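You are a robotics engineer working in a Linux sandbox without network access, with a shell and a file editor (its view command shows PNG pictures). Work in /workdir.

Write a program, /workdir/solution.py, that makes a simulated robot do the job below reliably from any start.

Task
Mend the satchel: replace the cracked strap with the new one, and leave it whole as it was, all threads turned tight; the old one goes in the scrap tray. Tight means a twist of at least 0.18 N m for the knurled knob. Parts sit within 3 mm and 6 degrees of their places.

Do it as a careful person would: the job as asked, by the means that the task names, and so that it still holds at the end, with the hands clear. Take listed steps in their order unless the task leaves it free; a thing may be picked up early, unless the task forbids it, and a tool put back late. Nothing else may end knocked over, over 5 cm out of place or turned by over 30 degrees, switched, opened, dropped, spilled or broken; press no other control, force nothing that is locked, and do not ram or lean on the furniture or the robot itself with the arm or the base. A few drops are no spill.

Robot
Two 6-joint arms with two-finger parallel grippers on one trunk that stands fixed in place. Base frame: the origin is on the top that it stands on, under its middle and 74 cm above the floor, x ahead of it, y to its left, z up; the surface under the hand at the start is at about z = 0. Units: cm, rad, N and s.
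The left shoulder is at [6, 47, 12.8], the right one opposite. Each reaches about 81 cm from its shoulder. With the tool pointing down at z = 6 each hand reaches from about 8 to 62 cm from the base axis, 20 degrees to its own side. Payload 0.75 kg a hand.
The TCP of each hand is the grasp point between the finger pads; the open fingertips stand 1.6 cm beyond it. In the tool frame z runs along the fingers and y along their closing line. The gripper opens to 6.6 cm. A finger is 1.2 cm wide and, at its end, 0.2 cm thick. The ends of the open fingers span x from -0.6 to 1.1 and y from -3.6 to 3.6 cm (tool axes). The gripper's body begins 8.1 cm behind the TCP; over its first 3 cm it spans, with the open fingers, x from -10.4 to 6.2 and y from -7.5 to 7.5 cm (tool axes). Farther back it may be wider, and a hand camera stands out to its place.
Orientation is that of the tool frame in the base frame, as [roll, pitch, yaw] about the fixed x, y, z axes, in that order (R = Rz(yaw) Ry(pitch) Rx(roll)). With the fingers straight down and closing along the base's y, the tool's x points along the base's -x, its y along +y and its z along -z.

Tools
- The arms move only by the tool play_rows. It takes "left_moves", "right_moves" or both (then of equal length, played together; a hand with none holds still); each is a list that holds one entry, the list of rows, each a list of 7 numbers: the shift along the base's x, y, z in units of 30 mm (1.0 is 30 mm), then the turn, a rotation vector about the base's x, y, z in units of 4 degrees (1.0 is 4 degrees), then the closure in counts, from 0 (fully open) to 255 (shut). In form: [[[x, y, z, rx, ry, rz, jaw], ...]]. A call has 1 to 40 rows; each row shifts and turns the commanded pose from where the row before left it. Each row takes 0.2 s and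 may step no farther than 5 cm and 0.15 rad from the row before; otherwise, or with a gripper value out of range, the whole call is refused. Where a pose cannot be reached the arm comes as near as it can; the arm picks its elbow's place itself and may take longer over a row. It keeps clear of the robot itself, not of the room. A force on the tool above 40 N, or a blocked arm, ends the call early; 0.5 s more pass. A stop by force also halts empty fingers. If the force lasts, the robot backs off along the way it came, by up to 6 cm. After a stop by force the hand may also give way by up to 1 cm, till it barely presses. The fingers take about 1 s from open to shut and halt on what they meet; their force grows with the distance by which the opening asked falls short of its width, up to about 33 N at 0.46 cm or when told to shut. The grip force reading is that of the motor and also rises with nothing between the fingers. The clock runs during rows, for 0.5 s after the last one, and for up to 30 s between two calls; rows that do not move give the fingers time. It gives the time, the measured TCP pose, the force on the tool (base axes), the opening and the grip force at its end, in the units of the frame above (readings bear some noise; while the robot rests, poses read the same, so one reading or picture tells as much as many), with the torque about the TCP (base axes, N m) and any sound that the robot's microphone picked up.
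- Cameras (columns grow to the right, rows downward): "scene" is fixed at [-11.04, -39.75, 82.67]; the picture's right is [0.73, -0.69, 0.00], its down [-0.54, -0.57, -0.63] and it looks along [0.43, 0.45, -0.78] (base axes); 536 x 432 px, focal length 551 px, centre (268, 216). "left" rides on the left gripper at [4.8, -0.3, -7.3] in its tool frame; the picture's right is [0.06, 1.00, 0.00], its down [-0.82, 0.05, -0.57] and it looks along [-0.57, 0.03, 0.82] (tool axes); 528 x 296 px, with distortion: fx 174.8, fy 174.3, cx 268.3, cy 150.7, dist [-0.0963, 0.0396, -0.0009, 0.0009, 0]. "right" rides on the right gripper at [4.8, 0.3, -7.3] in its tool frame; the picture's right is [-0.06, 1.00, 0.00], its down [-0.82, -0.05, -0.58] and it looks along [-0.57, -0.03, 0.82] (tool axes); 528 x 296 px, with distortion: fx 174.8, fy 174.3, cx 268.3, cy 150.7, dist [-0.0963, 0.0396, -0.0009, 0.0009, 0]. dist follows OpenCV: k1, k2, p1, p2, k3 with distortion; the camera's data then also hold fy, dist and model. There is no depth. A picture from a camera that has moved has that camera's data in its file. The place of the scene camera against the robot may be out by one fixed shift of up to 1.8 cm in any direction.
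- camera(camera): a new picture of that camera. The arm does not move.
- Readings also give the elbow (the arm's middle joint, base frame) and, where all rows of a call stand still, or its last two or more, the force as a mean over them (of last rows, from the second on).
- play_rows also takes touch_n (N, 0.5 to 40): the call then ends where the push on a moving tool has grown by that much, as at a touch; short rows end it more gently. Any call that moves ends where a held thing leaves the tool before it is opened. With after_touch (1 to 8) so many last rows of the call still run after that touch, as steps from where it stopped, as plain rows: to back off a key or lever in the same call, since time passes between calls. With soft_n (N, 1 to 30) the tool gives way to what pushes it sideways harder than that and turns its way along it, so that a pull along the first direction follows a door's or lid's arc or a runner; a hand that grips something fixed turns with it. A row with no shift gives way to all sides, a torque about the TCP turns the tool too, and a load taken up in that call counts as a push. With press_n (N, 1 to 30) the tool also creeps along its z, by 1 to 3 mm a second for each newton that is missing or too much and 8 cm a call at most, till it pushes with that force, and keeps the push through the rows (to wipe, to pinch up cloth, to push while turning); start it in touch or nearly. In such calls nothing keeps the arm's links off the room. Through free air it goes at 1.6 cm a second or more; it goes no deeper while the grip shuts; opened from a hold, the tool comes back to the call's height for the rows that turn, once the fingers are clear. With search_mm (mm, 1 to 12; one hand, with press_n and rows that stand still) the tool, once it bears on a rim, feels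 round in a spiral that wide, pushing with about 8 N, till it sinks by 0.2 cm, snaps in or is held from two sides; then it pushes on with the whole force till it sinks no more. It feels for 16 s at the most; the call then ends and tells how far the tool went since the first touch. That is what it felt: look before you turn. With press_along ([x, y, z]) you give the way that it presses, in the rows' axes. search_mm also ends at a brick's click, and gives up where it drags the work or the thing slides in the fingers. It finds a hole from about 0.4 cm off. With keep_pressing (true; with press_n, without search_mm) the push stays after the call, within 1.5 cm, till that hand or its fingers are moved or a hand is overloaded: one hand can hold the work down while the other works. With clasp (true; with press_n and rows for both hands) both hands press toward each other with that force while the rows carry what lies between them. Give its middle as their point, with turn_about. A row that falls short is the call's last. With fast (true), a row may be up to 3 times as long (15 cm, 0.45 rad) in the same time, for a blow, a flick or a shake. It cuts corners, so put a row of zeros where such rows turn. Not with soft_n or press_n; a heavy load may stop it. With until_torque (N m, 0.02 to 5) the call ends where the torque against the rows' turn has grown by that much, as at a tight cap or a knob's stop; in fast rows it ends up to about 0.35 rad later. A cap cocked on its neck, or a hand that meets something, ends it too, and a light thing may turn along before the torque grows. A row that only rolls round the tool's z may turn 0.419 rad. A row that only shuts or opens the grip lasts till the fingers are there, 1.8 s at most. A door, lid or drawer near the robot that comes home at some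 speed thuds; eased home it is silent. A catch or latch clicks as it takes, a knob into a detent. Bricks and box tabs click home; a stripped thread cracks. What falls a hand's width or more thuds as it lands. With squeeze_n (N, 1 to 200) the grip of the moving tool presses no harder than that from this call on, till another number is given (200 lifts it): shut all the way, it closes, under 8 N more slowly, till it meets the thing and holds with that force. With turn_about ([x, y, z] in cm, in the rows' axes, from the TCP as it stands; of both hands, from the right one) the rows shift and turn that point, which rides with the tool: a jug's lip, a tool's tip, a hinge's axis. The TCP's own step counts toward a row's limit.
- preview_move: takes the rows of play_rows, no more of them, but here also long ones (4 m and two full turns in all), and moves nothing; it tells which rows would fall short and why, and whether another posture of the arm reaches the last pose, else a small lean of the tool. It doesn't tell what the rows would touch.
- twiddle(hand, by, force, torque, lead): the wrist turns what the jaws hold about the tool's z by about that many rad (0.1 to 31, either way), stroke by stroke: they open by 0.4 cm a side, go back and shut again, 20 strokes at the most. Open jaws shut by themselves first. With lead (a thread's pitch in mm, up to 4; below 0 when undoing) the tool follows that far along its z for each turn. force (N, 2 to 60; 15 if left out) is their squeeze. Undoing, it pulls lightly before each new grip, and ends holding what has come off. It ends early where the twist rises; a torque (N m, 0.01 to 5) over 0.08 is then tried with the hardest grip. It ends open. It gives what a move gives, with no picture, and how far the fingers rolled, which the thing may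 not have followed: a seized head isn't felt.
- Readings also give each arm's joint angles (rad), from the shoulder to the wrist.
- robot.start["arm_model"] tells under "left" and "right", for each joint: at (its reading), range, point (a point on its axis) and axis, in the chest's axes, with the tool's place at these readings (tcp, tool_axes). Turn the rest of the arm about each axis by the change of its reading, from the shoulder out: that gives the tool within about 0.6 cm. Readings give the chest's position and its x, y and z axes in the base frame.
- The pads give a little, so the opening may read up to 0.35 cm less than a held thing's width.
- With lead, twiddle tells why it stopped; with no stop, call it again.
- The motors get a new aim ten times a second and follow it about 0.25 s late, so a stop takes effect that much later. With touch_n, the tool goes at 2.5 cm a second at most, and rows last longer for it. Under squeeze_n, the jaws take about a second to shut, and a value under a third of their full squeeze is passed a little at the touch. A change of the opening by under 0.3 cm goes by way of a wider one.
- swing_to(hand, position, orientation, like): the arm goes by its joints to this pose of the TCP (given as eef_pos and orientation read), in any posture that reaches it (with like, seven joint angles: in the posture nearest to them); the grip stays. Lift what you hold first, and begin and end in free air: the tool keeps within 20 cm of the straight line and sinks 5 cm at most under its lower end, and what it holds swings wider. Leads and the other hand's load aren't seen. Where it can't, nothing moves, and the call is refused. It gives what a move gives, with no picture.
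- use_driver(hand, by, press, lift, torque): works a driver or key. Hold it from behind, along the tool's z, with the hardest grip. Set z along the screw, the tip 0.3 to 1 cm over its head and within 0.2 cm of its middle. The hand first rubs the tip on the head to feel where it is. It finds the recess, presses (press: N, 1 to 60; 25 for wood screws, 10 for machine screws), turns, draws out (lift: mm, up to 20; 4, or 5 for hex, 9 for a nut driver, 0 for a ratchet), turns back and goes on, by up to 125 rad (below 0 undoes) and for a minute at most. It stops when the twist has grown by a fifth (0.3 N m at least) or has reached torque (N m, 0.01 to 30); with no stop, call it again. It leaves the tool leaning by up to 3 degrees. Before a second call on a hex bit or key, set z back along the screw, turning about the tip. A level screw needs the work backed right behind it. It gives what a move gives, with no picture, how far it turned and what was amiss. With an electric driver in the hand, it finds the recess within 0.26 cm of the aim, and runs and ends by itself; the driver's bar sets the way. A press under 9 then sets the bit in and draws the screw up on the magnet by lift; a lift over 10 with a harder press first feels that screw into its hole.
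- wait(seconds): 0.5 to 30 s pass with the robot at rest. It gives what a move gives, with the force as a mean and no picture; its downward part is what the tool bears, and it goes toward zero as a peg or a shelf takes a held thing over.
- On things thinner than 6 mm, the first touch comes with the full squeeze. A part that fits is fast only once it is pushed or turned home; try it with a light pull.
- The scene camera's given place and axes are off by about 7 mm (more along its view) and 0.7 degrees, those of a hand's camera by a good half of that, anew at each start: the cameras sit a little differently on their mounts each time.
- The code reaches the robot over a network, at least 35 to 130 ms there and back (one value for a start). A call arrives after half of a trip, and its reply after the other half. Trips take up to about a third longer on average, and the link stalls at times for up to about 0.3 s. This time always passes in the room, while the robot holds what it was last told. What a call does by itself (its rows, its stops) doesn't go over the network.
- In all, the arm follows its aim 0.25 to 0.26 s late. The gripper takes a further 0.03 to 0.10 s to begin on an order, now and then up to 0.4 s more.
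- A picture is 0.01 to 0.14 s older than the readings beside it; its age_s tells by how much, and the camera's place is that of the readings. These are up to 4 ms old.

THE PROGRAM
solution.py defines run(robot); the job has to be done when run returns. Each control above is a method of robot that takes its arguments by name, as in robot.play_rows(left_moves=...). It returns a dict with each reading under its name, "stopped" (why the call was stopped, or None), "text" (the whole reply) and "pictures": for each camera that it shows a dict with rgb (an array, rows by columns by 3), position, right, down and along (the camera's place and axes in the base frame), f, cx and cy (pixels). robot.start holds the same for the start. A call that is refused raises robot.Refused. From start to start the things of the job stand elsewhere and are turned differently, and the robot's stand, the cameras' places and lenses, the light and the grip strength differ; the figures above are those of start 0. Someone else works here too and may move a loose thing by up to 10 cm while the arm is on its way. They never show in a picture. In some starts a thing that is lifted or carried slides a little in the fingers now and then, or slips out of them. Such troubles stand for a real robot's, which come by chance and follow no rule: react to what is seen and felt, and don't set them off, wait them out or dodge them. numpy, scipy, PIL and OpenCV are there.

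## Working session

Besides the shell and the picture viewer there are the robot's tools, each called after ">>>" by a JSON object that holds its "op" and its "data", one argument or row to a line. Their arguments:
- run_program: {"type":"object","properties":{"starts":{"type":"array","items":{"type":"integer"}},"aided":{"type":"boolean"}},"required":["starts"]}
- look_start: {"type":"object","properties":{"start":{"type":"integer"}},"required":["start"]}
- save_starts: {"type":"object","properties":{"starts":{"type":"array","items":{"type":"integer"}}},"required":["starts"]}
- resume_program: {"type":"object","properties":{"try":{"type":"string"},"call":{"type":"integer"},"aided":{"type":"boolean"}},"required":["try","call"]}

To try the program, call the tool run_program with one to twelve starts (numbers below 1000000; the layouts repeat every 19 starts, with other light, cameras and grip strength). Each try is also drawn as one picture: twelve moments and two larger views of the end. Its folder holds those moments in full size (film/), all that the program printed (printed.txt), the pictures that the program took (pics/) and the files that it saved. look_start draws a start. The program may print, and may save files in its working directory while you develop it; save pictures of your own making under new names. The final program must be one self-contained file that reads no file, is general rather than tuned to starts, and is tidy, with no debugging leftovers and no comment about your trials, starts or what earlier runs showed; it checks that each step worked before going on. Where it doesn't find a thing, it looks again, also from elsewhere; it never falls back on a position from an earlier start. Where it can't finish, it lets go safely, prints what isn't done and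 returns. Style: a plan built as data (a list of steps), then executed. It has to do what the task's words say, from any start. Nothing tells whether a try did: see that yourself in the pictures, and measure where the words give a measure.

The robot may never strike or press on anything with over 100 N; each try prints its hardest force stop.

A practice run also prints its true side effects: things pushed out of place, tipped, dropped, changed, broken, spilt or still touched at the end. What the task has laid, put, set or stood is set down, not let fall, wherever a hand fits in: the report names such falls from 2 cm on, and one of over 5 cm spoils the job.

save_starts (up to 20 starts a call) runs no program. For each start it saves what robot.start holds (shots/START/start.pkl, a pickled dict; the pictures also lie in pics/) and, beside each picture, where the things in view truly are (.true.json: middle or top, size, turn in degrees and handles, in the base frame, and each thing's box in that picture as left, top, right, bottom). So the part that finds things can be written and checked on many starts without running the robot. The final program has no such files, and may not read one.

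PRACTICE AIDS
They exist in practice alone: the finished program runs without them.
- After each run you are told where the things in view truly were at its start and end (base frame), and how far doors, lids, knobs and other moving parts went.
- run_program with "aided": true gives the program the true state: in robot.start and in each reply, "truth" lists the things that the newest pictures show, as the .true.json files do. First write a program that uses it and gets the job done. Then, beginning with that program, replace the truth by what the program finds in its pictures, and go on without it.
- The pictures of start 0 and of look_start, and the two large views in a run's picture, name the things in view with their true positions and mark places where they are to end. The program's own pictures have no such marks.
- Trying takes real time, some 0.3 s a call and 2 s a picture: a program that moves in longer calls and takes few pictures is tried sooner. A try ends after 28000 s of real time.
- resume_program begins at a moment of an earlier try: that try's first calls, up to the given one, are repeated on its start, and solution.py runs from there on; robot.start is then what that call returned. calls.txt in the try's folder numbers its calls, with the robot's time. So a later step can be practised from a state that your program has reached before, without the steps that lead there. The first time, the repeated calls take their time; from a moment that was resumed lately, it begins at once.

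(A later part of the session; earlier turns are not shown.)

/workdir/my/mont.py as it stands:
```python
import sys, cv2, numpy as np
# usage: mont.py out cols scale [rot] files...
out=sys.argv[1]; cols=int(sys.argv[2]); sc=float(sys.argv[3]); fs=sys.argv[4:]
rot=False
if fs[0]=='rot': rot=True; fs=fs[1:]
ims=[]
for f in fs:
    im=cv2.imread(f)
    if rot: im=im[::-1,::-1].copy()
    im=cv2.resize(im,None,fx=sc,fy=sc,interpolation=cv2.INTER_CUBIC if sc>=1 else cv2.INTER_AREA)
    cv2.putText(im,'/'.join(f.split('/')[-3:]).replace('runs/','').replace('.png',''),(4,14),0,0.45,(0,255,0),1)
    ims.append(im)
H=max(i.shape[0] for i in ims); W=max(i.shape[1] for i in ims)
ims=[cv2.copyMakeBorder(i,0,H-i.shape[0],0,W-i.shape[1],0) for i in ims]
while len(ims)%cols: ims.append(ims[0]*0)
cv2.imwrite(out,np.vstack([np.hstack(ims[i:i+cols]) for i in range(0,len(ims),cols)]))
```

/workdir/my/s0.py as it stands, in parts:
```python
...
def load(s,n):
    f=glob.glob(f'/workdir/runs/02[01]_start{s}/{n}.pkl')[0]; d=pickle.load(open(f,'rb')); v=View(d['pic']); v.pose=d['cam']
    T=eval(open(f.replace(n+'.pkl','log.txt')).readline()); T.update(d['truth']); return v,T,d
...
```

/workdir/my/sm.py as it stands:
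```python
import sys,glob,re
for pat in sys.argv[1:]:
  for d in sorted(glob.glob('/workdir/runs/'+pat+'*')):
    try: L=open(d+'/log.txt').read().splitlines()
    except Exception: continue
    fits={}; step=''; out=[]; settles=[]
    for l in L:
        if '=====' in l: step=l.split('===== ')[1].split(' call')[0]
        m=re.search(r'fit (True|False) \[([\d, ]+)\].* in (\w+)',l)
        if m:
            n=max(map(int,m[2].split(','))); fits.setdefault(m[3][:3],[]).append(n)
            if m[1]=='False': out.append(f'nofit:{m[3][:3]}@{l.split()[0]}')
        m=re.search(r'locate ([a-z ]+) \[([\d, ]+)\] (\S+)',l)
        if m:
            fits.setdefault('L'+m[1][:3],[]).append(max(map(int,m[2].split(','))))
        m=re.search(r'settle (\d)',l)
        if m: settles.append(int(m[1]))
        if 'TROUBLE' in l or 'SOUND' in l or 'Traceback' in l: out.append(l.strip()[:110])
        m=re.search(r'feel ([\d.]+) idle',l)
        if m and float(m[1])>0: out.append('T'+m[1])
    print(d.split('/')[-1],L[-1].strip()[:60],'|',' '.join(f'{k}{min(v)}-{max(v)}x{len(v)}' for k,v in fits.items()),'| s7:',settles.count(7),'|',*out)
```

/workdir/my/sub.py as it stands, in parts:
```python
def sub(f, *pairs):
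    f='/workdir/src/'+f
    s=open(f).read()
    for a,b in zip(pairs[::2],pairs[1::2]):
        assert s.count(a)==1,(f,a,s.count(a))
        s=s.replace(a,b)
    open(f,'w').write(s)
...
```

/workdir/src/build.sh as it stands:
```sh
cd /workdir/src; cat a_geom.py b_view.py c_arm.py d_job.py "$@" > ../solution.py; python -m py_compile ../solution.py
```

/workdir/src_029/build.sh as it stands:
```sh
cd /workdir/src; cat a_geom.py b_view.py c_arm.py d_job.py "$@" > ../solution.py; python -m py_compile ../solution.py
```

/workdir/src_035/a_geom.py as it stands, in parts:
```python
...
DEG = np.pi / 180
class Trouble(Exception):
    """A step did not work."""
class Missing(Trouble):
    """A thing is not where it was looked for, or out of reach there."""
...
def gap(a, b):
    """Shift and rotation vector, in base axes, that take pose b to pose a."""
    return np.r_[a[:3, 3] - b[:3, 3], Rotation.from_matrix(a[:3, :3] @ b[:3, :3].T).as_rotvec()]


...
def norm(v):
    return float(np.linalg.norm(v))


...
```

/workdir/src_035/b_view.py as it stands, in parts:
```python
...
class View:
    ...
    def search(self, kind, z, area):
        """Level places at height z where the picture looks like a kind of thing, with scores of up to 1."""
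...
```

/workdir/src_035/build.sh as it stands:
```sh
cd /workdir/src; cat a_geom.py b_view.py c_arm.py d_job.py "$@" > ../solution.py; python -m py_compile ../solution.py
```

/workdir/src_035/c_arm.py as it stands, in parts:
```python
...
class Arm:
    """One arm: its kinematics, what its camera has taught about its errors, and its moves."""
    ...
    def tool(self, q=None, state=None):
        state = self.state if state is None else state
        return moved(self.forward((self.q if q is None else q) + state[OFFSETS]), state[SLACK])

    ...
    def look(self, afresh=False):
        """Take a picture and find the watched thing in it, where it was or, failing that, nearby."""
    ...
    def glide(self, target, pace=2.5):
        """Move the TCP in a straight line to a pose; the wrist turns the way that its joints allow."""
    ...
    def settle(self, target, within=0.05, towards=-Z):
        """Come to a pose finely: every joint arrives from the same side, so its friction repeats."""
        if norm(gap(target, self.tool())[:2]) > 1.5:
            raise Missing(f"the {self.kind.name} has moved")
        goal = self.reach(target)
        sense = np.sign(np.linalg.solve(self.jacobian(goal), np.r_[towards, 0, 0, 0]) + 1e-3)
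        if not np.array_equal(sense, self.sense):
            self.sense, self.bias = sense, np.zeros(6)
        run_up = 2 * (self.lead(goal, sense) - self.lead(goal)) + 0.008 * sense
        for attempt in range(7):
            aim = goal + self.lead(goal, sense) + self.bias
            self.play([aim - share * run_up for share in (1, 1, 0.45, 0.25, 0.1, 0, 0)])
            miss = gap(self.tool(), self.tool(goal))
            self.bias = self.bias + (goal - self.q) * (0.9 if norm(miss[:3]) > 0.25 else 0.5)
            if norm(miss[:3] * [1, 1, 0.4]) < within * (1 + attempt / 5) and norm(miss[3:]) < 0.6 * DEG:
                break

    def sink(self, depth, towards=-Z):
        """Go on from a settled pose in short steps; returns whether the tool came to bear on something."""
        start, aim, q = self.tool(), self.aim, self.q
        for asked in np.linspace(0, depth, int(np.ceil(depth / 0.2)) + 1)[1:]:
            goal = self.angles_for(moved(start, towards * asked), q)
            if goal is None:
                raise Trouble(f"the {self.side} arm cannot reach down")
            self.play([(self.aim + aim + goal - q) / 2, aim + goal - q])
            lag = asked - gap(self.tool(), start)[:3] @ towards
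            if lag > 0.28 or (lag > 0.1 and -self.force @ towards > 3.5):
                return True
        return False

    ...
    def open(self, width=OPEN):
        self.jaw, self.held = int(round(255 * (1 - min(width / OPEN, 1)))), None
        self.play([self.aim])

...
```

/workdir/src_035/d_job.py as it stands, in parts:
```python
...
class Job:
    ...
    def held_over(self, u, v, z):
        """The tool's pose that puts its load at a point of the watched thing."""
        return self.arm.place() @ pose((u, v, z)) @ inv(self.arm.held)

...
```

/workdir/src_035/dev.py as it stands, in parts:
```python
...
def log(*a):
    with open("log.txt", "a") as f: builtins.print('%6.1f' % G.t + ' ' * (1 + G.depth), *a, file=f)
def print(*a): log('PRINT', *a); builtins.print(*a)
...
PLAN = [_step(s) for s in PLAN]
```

```bash
cd /workdir; cat > my/sk1.py <<'E'
import glob,re,numpy as np
rows=[]
for dd in sorted(glob.glob('/workdir/runs/0[23][0-9]_*')):
    if dd.split('/')[-1]<'028': continue
    try: L=open(dd+'/log.txt').read().splitlines()
    except Exception: continue
    step=''
    for l in L:
        if '=====' in l: step=l.split('===== ')[1].split(' call')[0]
        m=re.search(r'fit True .* place \[([^\]]*)\]',l)
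        if m: P=np.array(m[1].split(),float)
        m=re.search(r'sink (\w+) (.*) ([lr]) in (\w+).*?\[([^\]]*)\]',l)
        if m and ('take off' in step or 'pick up' in step):
            r=np.array(m[5].split(),float); a=P[5]*np.pi/180
            p=P[:3]+[r[0]*np.cos(a)-r[1]*np.sin(a),r[0]*np.sin(a)+r[1]*np.cos(a),3]
            st=np.linalg.norm(p+[0,0,20]-[6,47 if m[3]=='l' else -47,12.8])
            rows.append((round(st,1),m[3],m[1],dd[-11:],step[:18],r[2],m[2]))
rows.sort(reverse=True)
for r in rows[:22]: print(*r)
print('other True:')
for r in rows[22:]:
    if r[2]=='True' and 'knob' not in r[4]: print(*r)
E
python my/sk1.py | cut -c1-150
```

```text
61.4 l True 029_start55 take off the crack 3.62 0.01/0 0.01/1
61.2 l True 029_start55 take off the crack 2.96 -0.03/-1 0.33/0 0.41/-0 0.64/-2 0.61/-0
60.8 l True 029_start55 take off the crack 3.24 0.08/-0 0.24/0 0.42/0 0.42/1
60.8 l False 029_start46 take off the crack 1.7 0.23/0 0.49/1 0.72/1 0.93/1 1.10/0 1.17/2 1.36/-1 1.48/0 1.84/-0
58.5 l True 36_start102 take off the crack 2.44 0.21/1 0.40/0 0.65/0 0.63/0 0.89/0 1.13/1 1.12/1 1.15/1
58.5 l True 032_start64 take off the crack 3.43 0.10/0 0.08/1
58.5 l True 028_start45 take off the crack 3.24 0.10/0 0.45/0 0.43/0 0.42/1
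58.4 l False 032_start64 take off the crack 1.68 0.20/1 0.37/1 0.54/0 0.81/0 0.95/1 1.29/0 1.36/0 1.60/2 1.91/1
58.3 l True 031_start45 take off the crack 3.45 0.12/1 0.11/0
57.7 l False 032_start64 take off the crack 1.68 0.25/1 0.29/1 0.56/1 0.66/-0 0.83/1 1.21/2 1.24/1 1.48/1 1.72/1 1.85/1
57.6 l True 030_start42 take off the crack 2.52 0.03/-0 0.41/1 0.49/0 0.64/0 0.83/2 0.94/0 0.99/0
57.6 l False 032_start61 take off the crack 1.81 0.07/2 0.27/2 0.49/2 0.80/2 0.99/2 1.26/0 1.27/0 1.47/1 1.62/0
57.6 l False 031_start45 take off the crack 1.54 0.49/1 0.64/1 0.96/1 0.97/-1 1.16/0 1.29/1 1.68/0 1.70/1 1.80/1 2.00/0 2.10/1
57.6 l False 030_start42 take off the crack 1.55 0.21/1 0.31/0 0.58/1 0.76/1 0.92/2 1.20/0 1.41/1 1.51/1 1.68/1 1.95/1 2.19/2
57.6 l False 028_start45 take off the crack 1.39 0.10/2 0.24/2 0.46/1 0.76/1 1.03/0 1.21/1 1.31/2 1.55/2 2.06/1 2.31/1 2.36/1
57.2 l False 032_start67 take off the crack 1.78 0.36/1 0.67/1 0.70/1 0.86/2 1.28/2 1.32/2 1.52/1 1.62/0 1.80/1 1.97/1
56.9 l False 029_start48 take off the crack 1.94 0.17/1 0.25/0 0.37/1 0.56/1 0.86/1 1.10/0 1.30/2 1.42/1 1.71/1 1.85/0 1.89/1
56.7 l False 36_start105 take off the crack 1.47 0.16/0 0.52/1 0.78/1 0.92/2 1.09/-0 1.54/2 1.70/0 1.72/2 2.12/-1
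56.7 l False 032_start67 take off the crack 1.86 0.38/1 0.71/1 0.78/1 0.86/2 0.97/2 1.28/1 1.38/1 1.46/2 1.66/1
55.1 l False 033_start76 take off the crack 1.65 0.15/2 0.37/2 0.79/1 0.97/0 1.17/0 1.20/1 1.44/1 1.68/1 1.92/1
55.0 l False 030_start38 take off the crack 2.02 0.22/1 0.43/1 0.55/1 0.74/1 0.79/1 1.02/2 1.24/1 1.35/2
54.5 l False 029_start53 take off the crack 1.74 0.15/1 0.32/0 0.49/2 0.81/1 0.91/2 1.13/2 1.23/2 1.44/1 1.67/1 1.80/1 2.10/0
other True:
52.0 l True 029_start54 take off the crack 3.2 0.07/0 0.25/1 0.27/1
44.0 r True 033_start76 pick up the new st 1.94 0.10/1 0.37/1 0.66/1 0.82/1 0.99/1 1.20/1 1.33/2 1.52/1 1.78/6 1.81/7
35.5 r True 034_start70 pick up the new st 2.07 0.05/2 0.20/0 0.43/2 0.61/2 0.87/1 1.00/2 1.24/1 1.39/1 1.52/3 1.55/10
35.5 r True 031_start51 pick up the new st 2.2 0.15/1 0.30/1 0.55/1 0.72/1 0.86/0 1.08/2 1.33/2 1.40/9
35.3 r True 033_start74 pick up the new st 2.12 0.20/1 0.35/1 0.48/1 0.65/2 0.83/1 1.07/1 1.28/1 1.45/0 1.49/7
35.3 r True 029_start51 pick up the new st 2.18 0.27/1 0.42/1 0.57/2 0.78/1 0.88/1 1.02/0 1.24/2 1.35/1 1.42/7
35.2 r True 033_start70 pick up the new st 2.13 0.32/1 0.45/1 0.51/0 0.76/1 0.90/1 1.11/1 1.19/1 1.47/1 1.55/6
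35.1 r True 030_start55 pick up the new st 2.21 0.19/1 0.42/1 0.66/2 0.78/2 1.08/0 1.21/1 1.38/1 1.47/6 1.49/12
33.0 r True 033_start75 pick up the new st 1.98 0.20/1 0.40/-0 0.51/1 0.86/1 1.03/0 1.21/2 1.40/1 1.52/0 1.70/4 1.70/11
27.0 r True 032_start66 pick up the new st 2.19 0.19/1 0.34/1 0.49/2 0.70/2 0.86/1 1.10/1 1.27/1 1.46/1 1.47/10
26.7 r True 029_start47 pick up the new st 2.39 0.14/2 0.31/1 0.53/1 0.72/1 0.76/1 0.95/1 1.16/1 1.23/9
25.3 r True 032_start62 pick up the new st 2.45 0.17/1 0.35/2 0.51/2 0.70/2 0.92/2 1.12/1 1.14/10
25.2 r True 028_start43 pick up the new st 2.51 0.17/1 0.29/2 0.56/2 0.75/1 0.95/1 1.08/5
24.3 r True 028_start39 pick up the new st 2.37 0.23/2 0.37/2 0.54/1 0.71/1 0.82/2 0.91/1 1.09/2 1.26/6
24.1 r True 033_start77 pick up the new st 1.93 0.14/1 0.30/1 0.41/0 0.67/2 0.94/1 1.11/2 1.29/1 1.51/2 1.61/5
```

```bash
cd /workdir; ls runs/035_start105 runs/035_start105/pics | head -20; wc -l runs/035_start105/calls.txt; grep -n "swing_to\|camera" runs/035_start105/calls.txt | cut -c1-90 | sed -n 28,52p
```

```text
runs/035_start105:
calls.txt
film
film.png
pics
printed.txt
solution.py

runs/035_start105/pics:
000_left.json
000_left.png
000_right.json
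000_right.png
000_scene.json
000_scene.png
003_right.json
003_right.png
008_left.json
008_left.png
010_left.json
549 runs/035_start105/calls.txt
175:175 342.6 s camera
177:177 346.4 s swing_to
179:179 348.2 s camera
182:182 359.4 s camera
184:184 361.1 s camera
187:187 363.7 s camera
205:205 394.1 s camera
207:207 395.6 s camera
209:209 396.8 s camera
211:211 399.7 s swing_to
213:213 400.9 s camera
215:215 402.5 s camera
217:217 403.8 s camera
238:238 431.2 s camera
240:240 432.7 s camera
242:242 434.4 s camera
244:244 436.3 s camera
248:248 439.8 s camera
268:268 470.9 s camera
283:283 491.3 s camera
319:319 535.2 s camera
355:355 578.8 s camera
391:391 622.5 s camera
425:425 662.3 s camera
464:464 711.9 s camera
```

```bash
cd /workdir; python my/mont.py /tmp/m.png 3 1 runs/035_start105/pics/{187,205,207,209,215,217}_right.png; python - <<'E'
import json
for n in (205,207,209,215,217):
    d=json.load(open(f'/workdir/runs/035_start105/pics/{n}_right.json')); print(n,{k:d[k] for k in ('position','along','right')})
E
```

```text
[ WARN:0@0.055] global loadsave.cpp:275 findDecoder imread_('runs/035_start105/pics/187_right.png'): can't open/read file: check file path/integrity
Traceback (most recent call last):
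  File "/workdir/my/mont.py", line 10, in <module>
    im=cv2.resize(im,None,fx=sc,fy=sc,interpolation=cv2.INTER_CUBIC if sc>=1 else cv2.INTER_AREA)
cv2.error: OpenCV(4.12.0) /io/opencv/modules/imgproc/src/resize.cpp:4208: error: (-215:Assertion failed) !ssize.empty() in function 'resize'

Traceback (most recent call last):
  File "<stdin>", line 3, in <module>
FileNotFoundError: [Errno 2] No such file or directory: '/workdir/runs/035_start105/pics/205_right.json'
```

View /tmp/m.png

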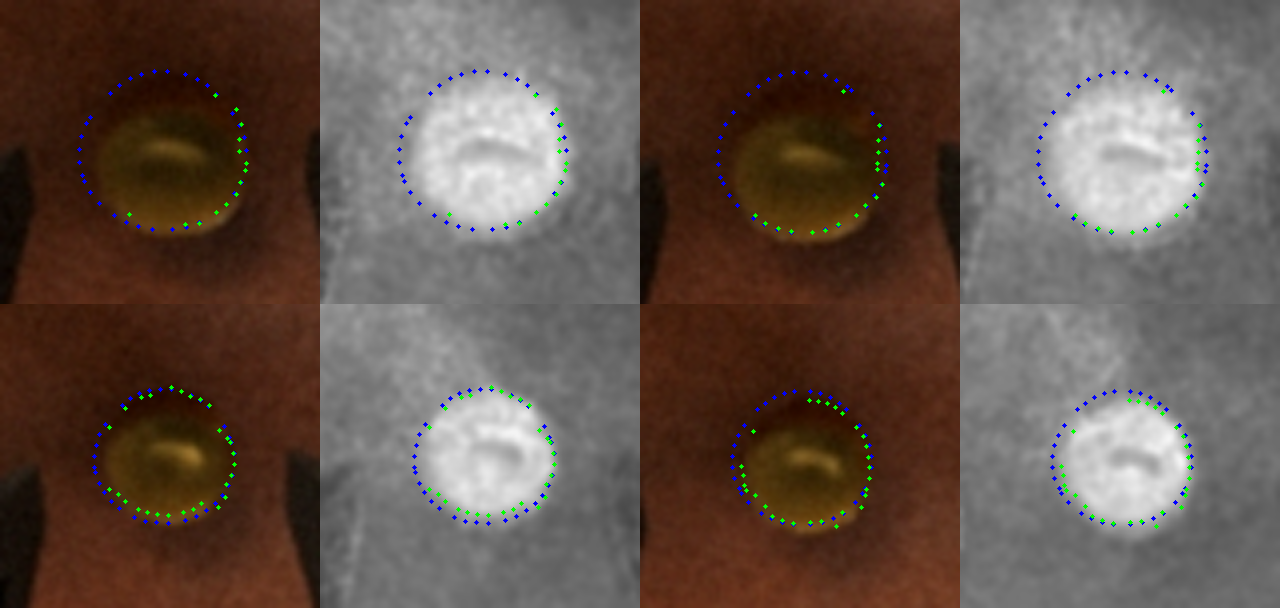

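```bash
cd /workdir; ls runs/035_start105/pics | grep png | tr '\n' ' '
```

```text
000_left.png 000_right.png 000_scene.png 003_right.png 008_left.png 010_left.png 013_left.png 019_right.png 022_right.png 024_right.png 025_right.png 028_right.png 032_right.png 048_right.png 067_right.png 082_right.png 098_right.png 111_right.png 129_right.png 148_right.png 160_right.png 165_left.png 167_left.png 168_left.png 171_left.png 196_left.png 210_left.png 215_right.png 218_right.png 220_right.png 223_right.png 243_right.png 245_right.png 247_right.png 252_right.png 254_right.png 256_right.png 278_right.png 280_right.png 283_right.png 285_right.png 289_right.png 310_right.png 326_right.png 363_right.png 401_right.png 438_right.png 473_right.png 514_right.png 555_right.png 600_right.png 
```

```bash
cd /workdir; python my/mont.py /tmp/m.png 3 1 runs/035_start105/pics/{223,243,245,247,254,256}_right.png; python - <<'E'
import json
for n in (243,245,247,254,256):
    d=json.load(open(f'/workdir/runs/035_start105/pics/{n}_right.json')); print(n,{k:d[k] for k in ('position','along','right')})
E
```

```text
243 {'position': [13.58, -6.65, 20.42], 'along': [0.5545, 0.1436, -0.8196], 'right': [-0.2393, 0.9709, 0.0081]}
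245 {'position': [12.35, -7.67, 17.96], 'along': [0.5494, 0.1613, -0.8198], 'right': [-0.2639, 0.9645, 0.0129]}
247 {'position': [12.44, -7.34, 17.0], 'along': [0.5479, 0.1424, -0.8243], 'right': [-0.2912, 0.9563, -0.0283]}
254 {'position': [10.77, -7.95, 17.48], 'along': [0.6649, 0.1862, -0.7233], 'right': [-0.2726, 0.9621, -0.003]}
256 {'position': [11.08, -8.14, 16.84], 'along': [0.6546, 0.1917, -0.7313], 'right': [-0.2726, 0.9621, 0.0083]}
```

View /tmp/m.png

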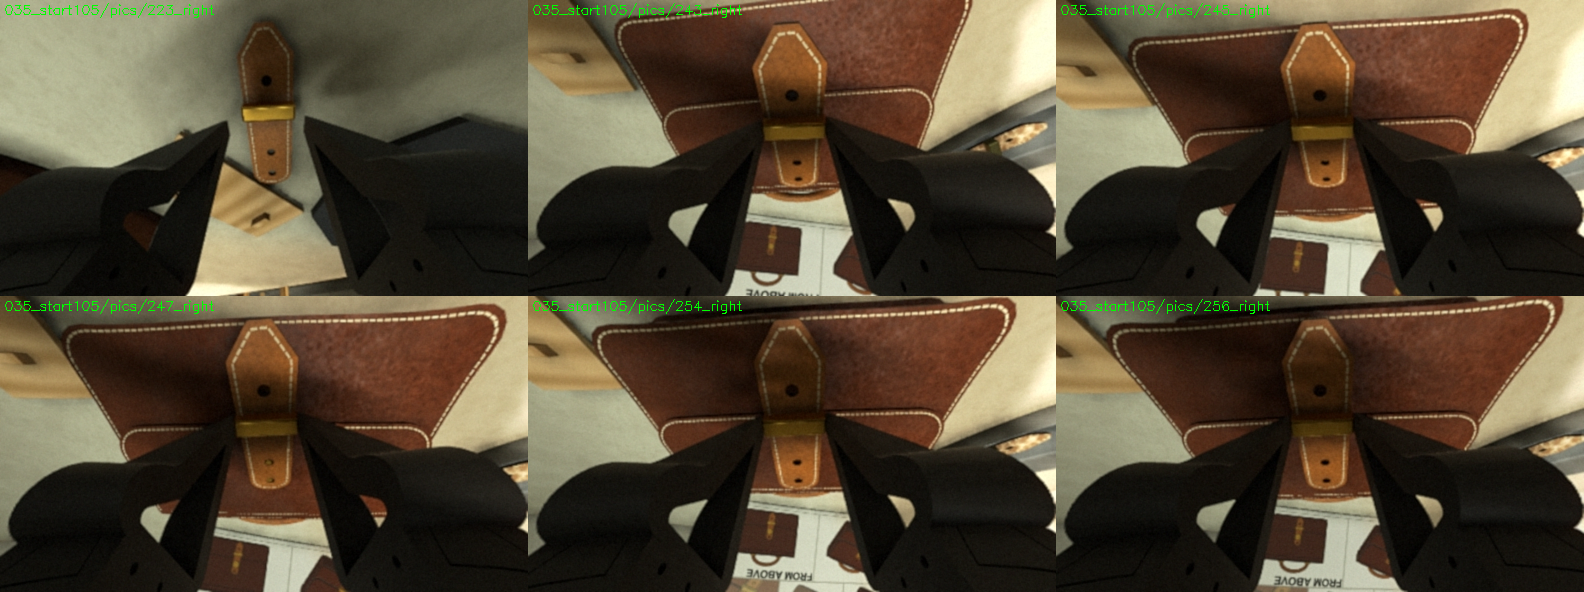

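```bash
cd /workdir; python - <<'E'
exec(open('/workdir/my/sub.py').read())
sub('c_arm.py','''        if norm(gap(target, self.tool())[:2]) > 1.5:
            raise Missing(f"the {self.kind.name} has moved")
''','''        away = gap(target, self.tool())
        if norm(away[:2]) > 1.5:
            raise Missing(f"the {self.kind.name} has moved")
        if norm(away[3:]) > 4 * DEG:
            self.glide(target)
''','if lag > 0.28 or','if lag > 0.55 or')
E
cat > src/x14.py <<'E'

_stretch = Arm.stretch
Arm.stretch = lambda a, p: _stretch(a, p) + (10 if a.side == 'right' and p[1] > -4 else 0)
E
cd src; sh build.sh dev.py x14.py
```

```text
(no output)
```

>>> {"op": "run_program", "data": {
  "starts": [78,79],
  "aided": true
}}

```text
start 78: the program ran to its end; ended at 870 s after 581 calls; force stops 0; side effects: none; picture: runs/037_start78/film.png
truly, at the start (base frame, cm): leather satchel middle [27.3, 1.1, 3.6], turned -72.0 degrees; new strap middle [29.6, -24.7, 1.1], turned 144.0 degrees; knurled knob middle [24.5, 0.1, 7.2], turned -72.0 degrees; cracked strap middle [22.0, -0.6, 6.6], turned -72.0 degrees; scrap tray top [24.3, 28.1, 0.4], turned -76.0 degrees; strap rest middle [19.9, -22.7, 0.9], turned -99.0 degrees; leaflet middle [54.9, 6.4, 13.3], turned -89.0 degrees; scrap tray middle [24.3, 28.1, 1.3], turned -76.0 degrees
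truly, at the end (base frame, cm): leather satchel middle [27.1, 1.5, 3.6], turned -74.0 degrees; new strap middle [21.7, -0.1, 6.6], turned -73.0 degrees; knurled knob middle [24.3, 0.6, 7.2], turned 33.0 degrees; cracked strap middle [24.4, 27.8, 1.0], turned -76.0 degrees; scrap tray middle [24.3, 28.1, 1.3], turned -76.0 degrees; strap rest middle [19.9, -22.7, 0.9], turned -99.0 degrees; leaflet middle [54.9, 6.4, 13.3], turned -89.0 degrees; leaflet middle [29.9, 70.5, 13.3], turned -90.0 degrees
The satchel is mended.

start 79: the program ran to its end; ended at 821 s after 546 calls; force stops 0; side effects: none; picture: runs/037_start79/film.png
truly, at the start (base frame, cm): leather satchel middle [30.1, 0.9, 3.6], turned -105.0 degrees; new strap middle [47.4, -31.2, 1.3], turned -30.0 degrees; knurled knob middle [27.2, 1.7, 7.2], turned -105.0 degrees; cracked strap middle [24.6, 2.3, 6.6], turned -105.0 degrees; scrap tray top [37.4, 26.6, 0.4], turned -94.0 degrees; strap rest middle [40.3, -26.4, 0.9], turned -91.0 degrees; scrap tray middle [37.4, 26.6, 1.3], turned -94.0 degrees; leaflet middle [61.7, 6.8, 13.3], turned -83.0 degrees
truly, at the end (base frame, cm): leather satchel middle [29.8, 1.3, 3.6], turned -105.0 degrees; new strap middle [24.4, 2.7, 6.6], turned -105.0 degrees; knurled knob middle [26.9, 2.1, 7.2], turned -42.0 degrees; cracked strap middle [37.7, 26.5, 1.0], turned -94.0 degrees; scrap tray top [37.4, 26.6, 0.4], turned -94.0 degrees; scrap tray middle [37.4, 26.6, 1.3], turned -94.0 degrees; strap rest middle [40.3, -26.4, 0.9], turned -91.0 degrees; leaflet middle [61.7, 6.8, 13.3], turned -83.0 degrees; leaflet middle [39.9, 70.5, 13.3], turned -90.0 degrees
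The satchel is mended.
```

```bash
cd /workdir; python my/sm.py 037 | cut -c1-400; grep "=====\|sink\|grip (3" runs/037_start78/log.txt | cut -c1-170
```

```text
037_start78 870.3  PRINT The satchel is mended. | scr32-50x3 sat72-109x37 Lkno23-31x3 Lcra68-68x1 new44-56x6 Lnew51-54x4 | s7: 9 | T0.29
037_start79 820.6  PRINT The satchel is mended. | scr32-51x3 sat70-110x39 Lkno31-34x3 Lcra66-66x1 new46-56x6 Lnew54-54x6 | s7: 0 | T0.3
   0.8  ===== ready the right hand call 3
   6.3  ===== ready the left hand call 7
  10.1  ===== find the scrap tray call 9
  28.3  ===== unscrew the knob call 16
 289.8  ===== set the knob aside call 131
 305.4  sink True 0.21/-0 0.35/0 0.53/0 0.87/1 0.91/-0 1.11/0 1.18/6 l in satch [2.49 5.56 1.46 0.1  0.01 0.06] F [-0.4  1.2  5.9] tw -0.02 w 2.48
 310.1  ===== take off the cracked strap call 148
 328.9  sink False 0.14/1 0.57/0 0.62/1 0.69/2 0.96/1 1.12/1 1.35/2 1.44/2 1.85/1 l in satch [-3.77  0.15  1.66  0.48  0.11  0.36] F [ 0.  -0.3  0.7] tw -0.04 w 4.38
 331.0  grip (3.5,) l in satch [-3.8   0.15  1.61  0.37  0.12  0.35] F [ 0.  -3.3  1. ] tw -0.02 w 3.61 19.3
 332.9  ===== bring the cracked strap to the scrap tray call 169
 338.3  ===== lay the cracked strap in the scrap tray call 172
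 352.1  sink True 0.22/0 0.43/0 0.66/1 0.91/2 0.93/8 0.93/15 l in scrap [-1.12 -0.06  2.16 -0.24 -0.19  0.21] F [-3.4  2.7 14.6] tw -0.06 w 3.61
 361.0  ===== pick up the new strap call 188
 387.4  sink False 0.21/0 0.30/1 0.45/2 0.69/2 0.85/1 1.08/2 1.30/2 1.41/1 1.61/0 1.77/1 r in new s [-3.61 -0.04  1.85 -0.1   0.19  4.35] F [0.6 1.2 1.3] tw -0.03 w 4.39
 389.4  grip (3.5,) r in new s [-3.63 -0.09  1.89 -0.21  0.23  4.36] F [0.3 0.4 0.7] tw -0.03 w 3.69 19.3
 391.3  ===== bring the new strap to the satchel call 212
 413.4  sink True 0.10/1 0.37/-0 0.52/1 0.59/0 0.82/2 0.85/2 0.86/10 r in satch [-1.2  10.02  1.66  5.29 -2.87  0.01] F [ 0.2  0.7 10.5] tw -0.01 w 3.69
 443.4  sink False 0.09/0 0.25/0 0.49/1 0.67/0 0.90/1 1.16/1 1.36/1 1.59/1 1.73/1 l in new s [-3.71  0.    1.83  0.27 -0.    0.25] F [-0.1 -0.6  1.2] tw -0.02 w 4.41
 445.3  grip (3.5,) l in new s [-3.67 -0.02  1.83  0.17 -0.11  0.24] F [-0.5 -0.6 -0.5] tw 0.03 w 3.61 18.8
 451.0  ===== fit the new strap call 256
 472.1  sink True 0.16/2 0.39/0 0.50/1 0.83/0 1.00/1 1.16/1 1.40/1 1.52/4 1.57/4 l in satch [-3.82 -0.05  1.72 -0.43 -0.47  0.45] F [0.6 0.4 3.8] tw 0.05 w 3.61
 476.9  ===== pick up the knob call 279
 495.2  sink False 0.13/0 0.27/1 0.58/0 0.75/1 l in satch [ 2.49  5.59  1.71  0.32 -0.01  0.02] F [ 0.7 -1.   1. ] tw -0.05 w 4.17
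 507.0  ===== start the knob on its thread call 303
 521.2  sink True 0.27/0 0.41/0 0.54/0 0.74/4 0.74/7 l in satch [ 0.03 -0.02  2.72  0.04  0.08  0.04] F [0.2 0.1 7.4] tw -0.04 w 2.51
 531.5  ===== turn the knob tight call 319
 859.5  ===== check the new strap call 579
 863.8  ===== clear the hand call 581
```

```bash
cd /workdir/src; sh build.sh dev.py
```

```text
(no output)
```

>>> {"op": "run_program", "data": {
  "starts": [110,111,112,113,114,115,116,117,118,121,137,140],
  "aided": true
}}

```text
start 110: the program ran to its end; ended at 743 s after 505 calls; force stops 0; side effects: none; picture: runs/038_start110/film.png
truly, at the start (base frame, cm): leather satchel middle [28.1, 0.5, 3.6], turned -63.0 degrees; new strap middle [30.6, -30.9, 0.6], turned 81.0 degrees; knurled knob middle [25.4, -0.8, 7.2], turned -63.0 degrees; cracked strap middle [23.1, -2.0, 6.6], turned -63.0 degrees; scrap tray top [38.0, 27.4, 0.4], turned -95.0 degrees; strap rest middle [36.0, -23.0, 0.9], turned -90.0 degrees; scrap tray middle [38.0, 27.4, 1.3], turned -95.0 degrees; leaflet middle [59.4, -2.6, 13.3], turned -82.0 degrees
truly, at the end (base frame, cm): leather satchel middle [27.6, -0.2, 3.6], turned -63.0 degrees; new strap middle [22.6, -2.8, 6.6], turned -63.0 degrees; knurled knob middle [25.0, -1.6, 7.2], turned -92.0 degrees; cracked strap middle [38.4, 27.2, 1.0], turned -95.0 degrees; scrap tray top [38.0, 27.4, 0.4], turned -95.0 degrees; scrap tray middle [38.0, 27.4, 1.3], turned -95.0 degrees; strap rest middle [36.0, -23.0, 0.9], turned -90.0 degrees; leaflet middle [59.4, -2.6, 13.3], turned -82.0 degrees; leaflet middle [39.9, 70.5, 13.3], turned -90.0 degrees
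The satchel is mended.

start 111: the program ran to its end; ended at 751 s after 496 calls; force stops 0; side effects: none; picture: runs/038_start111/film.png
truly, at the start (base frame, cm): leather satchel middle [25.0, -1.4, 3.6], turned -91.0 degrees; new strap middle [26.9, -24.9, 1.4], turned 113.0 degrees; knurled knob middle [22.0, -1.4, 7.2], turned -91.0 degrees; cracked strap middle [19.4, -1.3, 6.6], turned -91.0 degrees; scrap tray top [16.7, 22.5, 0.4], turned -97.0 degrees; strap rest middle [21.9, -21.0, 0.9], turned -90.0 degrees; leaflet middle [53.5, 1.2, 13.3], turned -89.0 degrees; scrap tray middle [16.7, 22.5, 1.3], turned -97.0 degrees
truly, at the end (base frame, cm): leather satchel middle [24.4, -2.4, 3.6], turned -90.0 degrees; new strap middle [18.7, -2.4, 6.6], turned -90.0 degrees; knurled knob middle [21.4, -2.4, 7.2], turned -140.0 degrees; cracked strap middle [16.7, 22.2, 1.0], turned -97.0 degrees; scrap tray top [16.7, 22.5, 0.4], turned -97.0 degrees; strap rest middle [21.9, -21.0, 0.9], turned -90.0 degrees; scrap tray middle [16.7, 22.5, 1.3], turned -97.0 degrees; leaflet middle [53.5, 1.2, 13.3], turned -89.0 degrees; leaflet middle [29.9, 70.5, 13.3], turned -90.0 degrees
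The satchel is mended.

start 112: the program ran to its end; ended at 771 s after 525 calls; force stops 0; side effects: none; picture: runs/038_start112/film.png
truly, at the start (base frame, cm): leather satchel middle [32.9, -8.2, 3.6], turned -86.0 degrees; new strap middle [39.2, -36.5, 1.1], turned -82.0 degrees; knurled knob middle [29.9, -8.4, 7.2], turned -86.0 degrees; cracked strap middle [27.3, -8.6, 6.6], turned -86.0 degrees; scrap tray top [35.2, 14.5, 0.4], turned -96.0 degrees; scrap tray middle [35.2, 14.5, 1.3], turned -96.0 degrees; strap rest middle [44.6, -30.2, 0.9], turned -80.0 degrees; leaflet middle [61.2, -0.8, 13.3], turned -84.0 degrees
truly, at the end (base frame, cm): leather satchel middle [32.2, -8.9, 3.6], turned -85.0 degrees; new strap middle [26.6, -9.4, 6.6], turned -85.0 degrees; knurled knob middle [29.2, -9.1, 7.2], turned -116.0 degrees; cracked strap middle [35.5, 14.4, 1.0], turned -97.0 degrees; scrap tray top [35.2, 14.5, 0.4], turned -96.0 degrees; strap rest middle [44.6, -30.2, 0.9], turned -80.0 degrees; scrap tray middle [35.2, 14.5, 1.3], turned -96.0 degrees; leaflet middle [39.9, 60.5, 13.3], turned -90.0 degrees; leaflet middle [61.2, -0.8, 13.3], turned -84.0 degrees
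The satchel is mended.

start 113: the program ran to its end; ended at 727 s after 496 calls; force stops 0; side effects: none; picture: runs/038_start113/film.png
truly, at the start (base frame, cm): leather satchel middle [35.8, -0.4, 3.6], turned -103.0 degrees; new strap middle [32.5, -32.2, 1.2], turned 137.0 degrees; knurled knob middle [32.9, 0.3, 7.2], turned -103.0 degrees; cracked strap middle [30.3, 0.9, 6.6], turned -103.0 degrees; scrap tray top [47.0, 25.8, 0.4], turned -89.0 degrees; strap rest middle [31.7, -26.6, 0.9], turned -56.0 degrees; scrap tray middle [47.0, 25.8, 1.3], turned -89.0 degrees; leaflet middle [62.7, -3.9, 13.3], turned -92.0 degrees
truly, at the end (base frame, cm): leather satchel middle [35.1, -1.3, 3.6], turned -102.0 degrees; new strap middle [29.6, -0.2, 6.6], turned -102.0 degrees; knurled knob middle [32.2, -0.7, 7.2], turned -171.0 degrees; cracked strap middle [47.1, 25.9, 1.0], turned -89.0 degrees; scrap tray top [47.0, 25.8, 0.4], turned -89.0 degrees; strap rest middle [31.7, -26.6, 0.9], turned -56.0 degrees; scrap tray middle [47.0, 25.8, 1.3], turned -89.0 degrees; leaflet middle [62.7, -3.9, 13.3], turned -92.0 degrees; leaflet middle [39.9, 70.5, 13.3], turned -90.0 degrees
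The satchel is mended.

start 114: the program ran to its end; ended at 827 s after 559 calls; force stops 0; side effects: none; picture: runs/038_start114/film.png
truly, at the start (base frame, cm): leather satchel middle [35.8, -0.3, 3.6], turned -89.0 degrees; new strap middle [19.0, -7.1, 0.6], turned -171.0 degrees; knurled knob middle [32.8, -0.3, 7.2], turned -89.0 degrees; cracked strap middle [30.2, -0.4, 6.6], turned -89.0 degrees; scrap tray top [29.6, 22.6, 0.4], turned -107.0 degrees; scrap tray middle [29.6, 22.6, 1.3], turned -107.0 degrees; strap rest middle [31.0, -28.0, 0.9], turned -90.0 degrees; leaflet middle [59.7, -7.9, 13.3], turned -90.0 degrees
truly, at the end (base frame, cm): leather satchel middle [35.4, -0.8, 3.6], turned -90.0 degrees; new strap middle [29.7, -0.8, 6.6], turned -90.0 degrees; knurled knob middle [32.4, -0.8, 7.2], turned -154.0 degrees; cracked strap middle [29.7, 22.4, 1.0], turned -106.0 degrees; scrap tray top [29.6, 22.6, 0.4], turned -107.0 degrees; strap rest middle [31.0, -28.0, 0.9], turned -90.0 degrees; scrap tray middle [29.6, 22.6, 1.3], turned -107.0 degrees; leaflet middle [59.7, -7.9, 13.3], turned -90.0 degrees; leaflet middle [34.9, 65.5, 13.3], turned -90.0 degrees
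Could not start the knob on its thread: stopped in row 3 (right hand): the held thing left the tool; the commanded pose is now the measured one.
The satchel is mended.

start 115: the program ran to its end; ended at 784 s after 506 calls; force stops 0; side effects: none; picture: runs/038_start115/film.png
truly, at the start (base frame, cm): leather satchel middle [23.0, -5.1, 3.6], turned -104.0 degrees; new strap middle [26.7, -38.7, 0.6], turned -115.0 degrees; knurled knob middle [20.1, -4.4, 7.2], turned -104.0 degrees; cracked strap middle [17.5, -3.8, 6.6], turned -104.0 degrees; scrap tray top [21.9, 21.8, 0.4], turned -75.0 degrees; leaflet middle [53.0, 0.8, 13.3], turned -90.0 degrees; strap rest middle [24.8, -31.0, 0.9], turned -108.0 degrees; scrap tray middle [21.9, 21.8, 1.3], turned -75.0 degrees
truly, at the end (base frame, cm): leather satchel middle [22.7, -5.5, 3.6], turned -104.0 degrees; new strap middle [17.2, -4.2, 6.6], turned -104.0 degrees; knurled knob middle [19.8, -4.8, 7.2], turned -172.0 degrees; cracked strap middle [21.8, 21.5, 1.0], turned -75.0 degrees; scrap tray top [21.9, 21.8, 0.4], turned -75.0 degrees; strap rest middle [24.8, -30.9, 0.9], turned -108.0 degrees; scrap tray middle [21.9, 21.8, 1.3], turned -75.0 degrees; leaflet middle [29.9, 65.5, 13.3], turned -90.0 degrees; leaflet middle [53.0, 0.8, 13.3], turned -90.0 degrees
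The satchel is mended.

start 116: the program ran to its end; ended at 797 s after 513 calls; force stops 0; side effects: none; picture: runs/038_start116/film.png
truly, at the start (base frame, cm): leather satchel middle [27.3, 1.1, 3.6], turned -72.0 degrees; new strap middle [29.6, -24.7, 1.1], turned 144.0 degrees; knurled knob middle [24.5, 0.1, 7.2], turned -72.0 degrees; cracked strap middle [22.0, -0.6, 6.6], turned -72.0 degrees; scrap tray top [24.3, 28.1, 0.4], turned -76.0 degrees; scrap tray middle [24.3, 28.1, 1.3], turned -76.0 degrees; leaflet middle [54.9, 6.4, 13.3], turned -89.0 degrees; strap rest middle [19.9, -22.7, 0.9], turned -99.0 degrees
truly, at the end (base frame, cm): leather satchel middle [26.7, 0.0, 3.6], turned -72.0 degrees; new strap middle [21.4, -1.8, 6.6], turned -72.0 degrees; knurled knob middle [23.9, -0.9, 7.2], turned -108.0 degrees; cracked strap middle [24.4, 27.8, 1.0], turned -76.0 degrees; scrap tray top [24.3, 28.1, 0.4], turned -76.0 degrees; scrap tray middle [24.3, 28.1, 1.3], turned -76.0 degrees; strap rest middle [19.9, -22.7, 0.9], turned -99.0 degrees; leaflet middle [54.9, 6.4, 13.3], turned -89.0 degrees; leaflet middle [29.9, 70.5, 13.3], turned -90.0 degrees
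The satchel is mended.

start 117: the program ran to its end; ended at 833 s after 560 calls; force stops 0; side effects: none; picture: runs/038_start117/film.png
truly, at the start (base frame, cm): leather satchel middle [30.1, 0.9, 3.6], turned -105.0 degrees; new strap middle [47.4, -31.2, 1.3], turned -30.0 degrees; knurled knob middle [27.2, 1.7, 7.2], turned -105.0 degrees; cracked strap middle [24.6, 2.3, 6.6], turned -105.0 degrees; scrap tray top [37.4, 26.6, 0.4], turned -94.0 degrees; scrap tray middle [37.4, 26.6, 1.3], turned -94.0 degrees; strap rest middle [40.3, -26.4, 0.9], turned -91.0 degrees; leaflet middle [61.7, 6.8, 13.3], turned -83.0 degrees
truly, at the end (base frame, cm): leather satchel middle [29.5, 0.3, 3.6], turned -106.0 degrees; new strap middle [24.2, 1.8, 6.6], turned -106.0 degrees; knurled knob middle [26.7, 1.1, 7.2], turned -169.0 degrees; cracked strap middle [37.7, 26.6, 1.0], turned -93.0 degrees; scrap tray top [37.4, 26.6, 0.4], turned -94.0 degrees; scrap tray middle [37.4, 26.6, 1.3], turned -94.0 degrees; strap rest middle [40.3, -26.4, 0.9], turned -91.0 degrees; leaflet middle [61.7, 6.8, 13.3], turned -83.0 degrees; leaflet middle [39.9, 70.5, 13.3], turned -90.0 degrees
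The satchel is mended.

start 118: the program ran to its end; ended at 791 s after 523 calls; force stops 0; side effects: none; picture: runs/038_start118/film.png
truly, at the start (base frame, cm): leather satchel middle [26.9, -4.7, 3.6], turned -75.0 degrees; new strap middle [36.1, -35.0, 1.4], turned 96.0 degrees; knurled knob middle [24.1, -5.5, 7.2], turned -75.0 degrees; cracked strap middle [21.5, -6.2, 6.6], turned -75.0 degrees; scrap tray top [32.6, 19.2, 0.4], turned -97.0 degrees; strap rest middle [31.9, -31.2, 0.9], turned -94.0 degrees; scrap tray middle [32.6, 19.2, 1.3], turned -97.0 degrees; leaflet middle [57.8, 3.1, 13.3], turned -85.0 degrees
truly, at the end (base frame, cm): leather satchel middle [26.6, -5.2, 3.6], turned -74.0 degrees; new strap middle [21.2, -6.7, 6.6], turned -74.0 degrees; knurled knob middle [23.8, -6.0, 7.2], turned -104.0 degrees; cracked strap middle [32.9, 19.1, 1.0], turned -96.0 degrees; scrap tray top [32.6, 19.2, 0.4], turned -97.0 degrees; strap rest middle [31.9, -31.2, 0.9], turned -94.0 degrees; scrap tray middle [32.6, 19.2, 1.3], turned -97.0 degrees; leaflet middle [39.9, 65.5, 13.3], turned -90.0 degrees; leaflet middle [57.8, 3.1, 13.3], turned -85.0 degrees
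The satchel is mended.

start 121: the program ran to its end; ended at 816 s after 562 calls; force stops 0; side effects: none; picture: runs/038_start121/film.png
truly, at the start (base frame, cm): leather satchel middle [28.9, -6.9, 3.6], turned -95.0 degrees; new strap middle [43.6, -29.5, 1.7], turned -46.0 degrees; knurled knob middle [25.9, -6.6, 7.2], turned -95.0 degrees; cracked strap middle [23.3, -6.4, 6.6], turned -95.0 degrees; scrap tray top [26.9, 21.8, 0.4], turned -87.0 degrees; strap rest middle [36.7, -31.5, 0.9], turned -78.0 degrees; scrap tray middle [26.9, 21.8, 1.3], turned -87.0 degrees; leaflet middle [63.5, -14.3, 13.3], turned -95.0 degrees
truly, at the end (base frame, cm): leather satchel middle [28.1, -7.6, 3.6], turned -95.0 degrees; new strap middle [22.5, -7.0, 6.6], turned -95.0 degrees; knurled knob middle [25.2, -7.3, 7.2], turned -145.0 degrees; cracked strap middle [26.9, 21.6, 1.0], turned -87.0 degrees; scrap tray top [26.9, 21.8, 0.4], turned -87.0 degrees; strap rest middle [36.7, -31.5, 0.9], turned -78.0 degrees; scrap tray middle [26.9, 21.8, 1.3], turned -87.0 degrees; leaflet middle [63.5, -14.3, 13.3], turned -95.0 degrees; leaflet middle [39.9, 65.5, 13.3], turned -90.0 degrees; type holder middle [16.0, 65.5, 1.2], turned -90.0 degrees
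Could not bring the new strap to the satchel: stopped in row 3 (right hand): the held thing left the tool; the commanded pose is now the measured one.
The satchel is mended.

start 137: the program ran to its end; ended at 803 s after 542 calls; force stops 0; side effects: none; picture: runs/038_start137/film.png
truly, at the start (base frame, cm): leather satchel middle [26.9, -4.7, 3.6], turned -75.0 degrees; new strap middle [36.1, -35.0, 1.4], turned 96.0 degrees; knurled knob middle [24.1, -5.5, 7.2], turned -75.0 degrees; cracked strap middle [21.5, -6.2, 6.6], turned -75.0 degrees; scrap tray top [32.6, 19.2, 0.4], turned -97.0 degrees; strap rest middle [31.9, -31.2, 0.9], turned -94.0 degrees; scrap tray middle [32.6, 19.2, 1.3], turned -97.0 degrees; leaflet middle [57.8, 3.1, 13.3], turned -85.0 degrees
truly, at the end (base frame, cm): leather satchel middle [26.6, -5.1, 3.6], turned -74.0 degrees; new strap middle [21.1, -6.6, 6.6], turned -74.0 degrees; knurled knob middle [23.7, -5.9, 7.2], turned -102.0 degrees; cracked strap middle [32.9, 19.0, 1.0], turned -96.0 degrees; scrap tray top [32.6, 19.2, 0.4], turned -97.0 degrees; strap rest middle [31.9, -31.2, 0.9], turned -94.0 degrees; scrap tray middle [32.6, 19.2, 1.3], turned -97.0 degrees; leaflet middle [39.9, 65.5, 13.3], turned -90.0 degrees; leaflet middle [57.8, 3.1, 13.3], turned -85.0 degrees
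The satchel is mended.

start 140: the program ran to its end; ended at 762 s after 521 calls; force stops 0; side effects: none; picture: runs/038_start140/film.png
truly, at the start (base frame, cm): leather satchel middle [28.9, -6.9, 3.6], turned -95.0 degrees; new strap middle [43.6, -29.5, 1.7], turned -46.0 degrees; knurled knob middle [25.9, -6.6, 7.2], turned -95.0 degrees; cracked strap middle [23.3, -6.4, 6.6], turned -95.0 degrees; scrap tray top [26.9, 21.8, 0.4], turned -87.0 degrees; scrap tray middle [26.9, 21.8, 1.3], turned -87.0 degrees; strap rest middle [36.7, -31.5, 0.9], turned -78.0 degrees; leaflet middle [63.5, -14.3, 13.3], turned -95.0 degrees
truly, at the end (base frame, cm): leather satchel middle [28.2, -7.9, 3.6], turned -94.0 degrees; new strap middle [22.5, -7.4, 6.6], turned -94.0 degrees; knurled knob middle [25.2, -7.7, 7.2], turned -144.0 degrees; cracked strap middle [27.0, 21.5, 1.0], turned -87.0 degrees; scrap tray top [26.9, 21.7, 0.4], turned -87.0 degrees; strap rest middle [36.7, -31.5, 0.9], turned -78.0 degrees; scrap tray middle [26.9, 21.7, 1.3], turned -87.0 degrees; leaflet middle [63.5, -14.3, 13.3], turned -95.0 degrees; leaflet middle [39.9, 65.5, 13.3], turned -90.0 degrees; type holder middle [16.0, 65.5, 1.2], turned -90.0 degrees
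The satchel is mended.
```

```bash
cd /workdir; python my/sm.py 038 | sed 's/PRINT The satchel is mended./OK/; s/: the held thing left[^T]*/ SLIP /g' | cut -c1-260
```

```text
038_start110 742.9  OK | scr33-46x3 sat67-118x33 Lkno24-31x3 Lcra68-68x1 new32-51x3 Lnew52-54x4 | s7: 1 | T0.33
038_start111 750.6  OK | scr34-52x3 sat70-118x33 Lkno31-34x3 Lcra68-68x1 new51-53x3 Lnew51-54x4 | s7: 0 | T0.3
038_start112 771.2  OK | scr35-51x3 sat67-112x36 Lkno31-36x3 cra58-67x3 Lcra64-64x1 new46-48x3 Lnew46-54x4 | s7: 0 | T0.3
038_start113 726.7  OK | scr44-52x3 sat60-101x33 Lkno27-35x3 Lcra65-65x1 new43-49x3 Lnew52-54x4 | s7: 0 | T0.31
038_start114 826.8  OK | scr33-37x3 sat67-134x40 Lkno26-35x4 Lcra64-64x1 new43-48x3 Lnew49-54x4 | s7: 3 | 449.9  TROUBLE stopped in row 3 (right hand) SLIP T0.29
038_start115 783.7  OK | scr44-52x3 sat65-122x33 Lkno27-31x3 Lcra67-67x1 new48-52x3 Lnew52-54x4 | s7: 0 | T0.31
038_start116 796.7  OK | scr36-51x3 sat77-120x33 Lkno31-34x3 Lcra67-67x1 new46-48x3 Lnew53-54x4 | s7: 0 | T0.3
038_start117 833.1  OK | scr40-55x3 sat72-114x34 Lkno26-31x3 Lcra66-66x1 new53-56x3 Lnew52-54x4 | s7: 3 | T0.15 T0.31
038_start118 791.4  OK | scr36-49x3 sat62-107x33 Lkno27-28x3 Lcra68-68x1 new51-55x3 Lnew52-54x4 | s7: 0 | T0.3
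038_start121 816.2  OK | scr42-52x3 sat70-122x34 Lkno33-35x3 Lcra58-58x1 new47-51x6 Lnew52-54x4 | s7: 2 | 364.9  TROUBLE stopped in row 3 (right hand) SLIP T0.31
038_start137 803.3  OK | scr39-50x3 sat75-120x37 Lkno27-33x3 Lcra66-66x1 new50-53x3 Lnew52-54x8 | s7: 0 | T0.31
038_start140 761.5  OK | scr39-50x3 sat62-101x34 Lkno23-32x3 Lcra65-65x1 new45-49x3 Lnew51-54x4 | s7: 0 | T0.3
```

```bash
cd /workdir; cat > src/x15.py <<'E'

_done = []
def _drop(job):
    if _done: return
    _done.append(1)
    arm = job.arm
    arm.glide(job.held_over(2.6, 1.5, 6))
    arm.open()
    arm.look()
    raise Trouble('staged drop')
_i = [s.what for s in PLAN].index("lay the cracked strap in the scrap tray")
_act = PLAN[_i].action
PLAN[_i] = PLAN[_i]._replace(action=lambda job: (_drop(job), _act(job)))
del PLAN[_i + 1:-1]
E
cd src; sh build.sh dev.py x15.py
```

```text
(no output)
```

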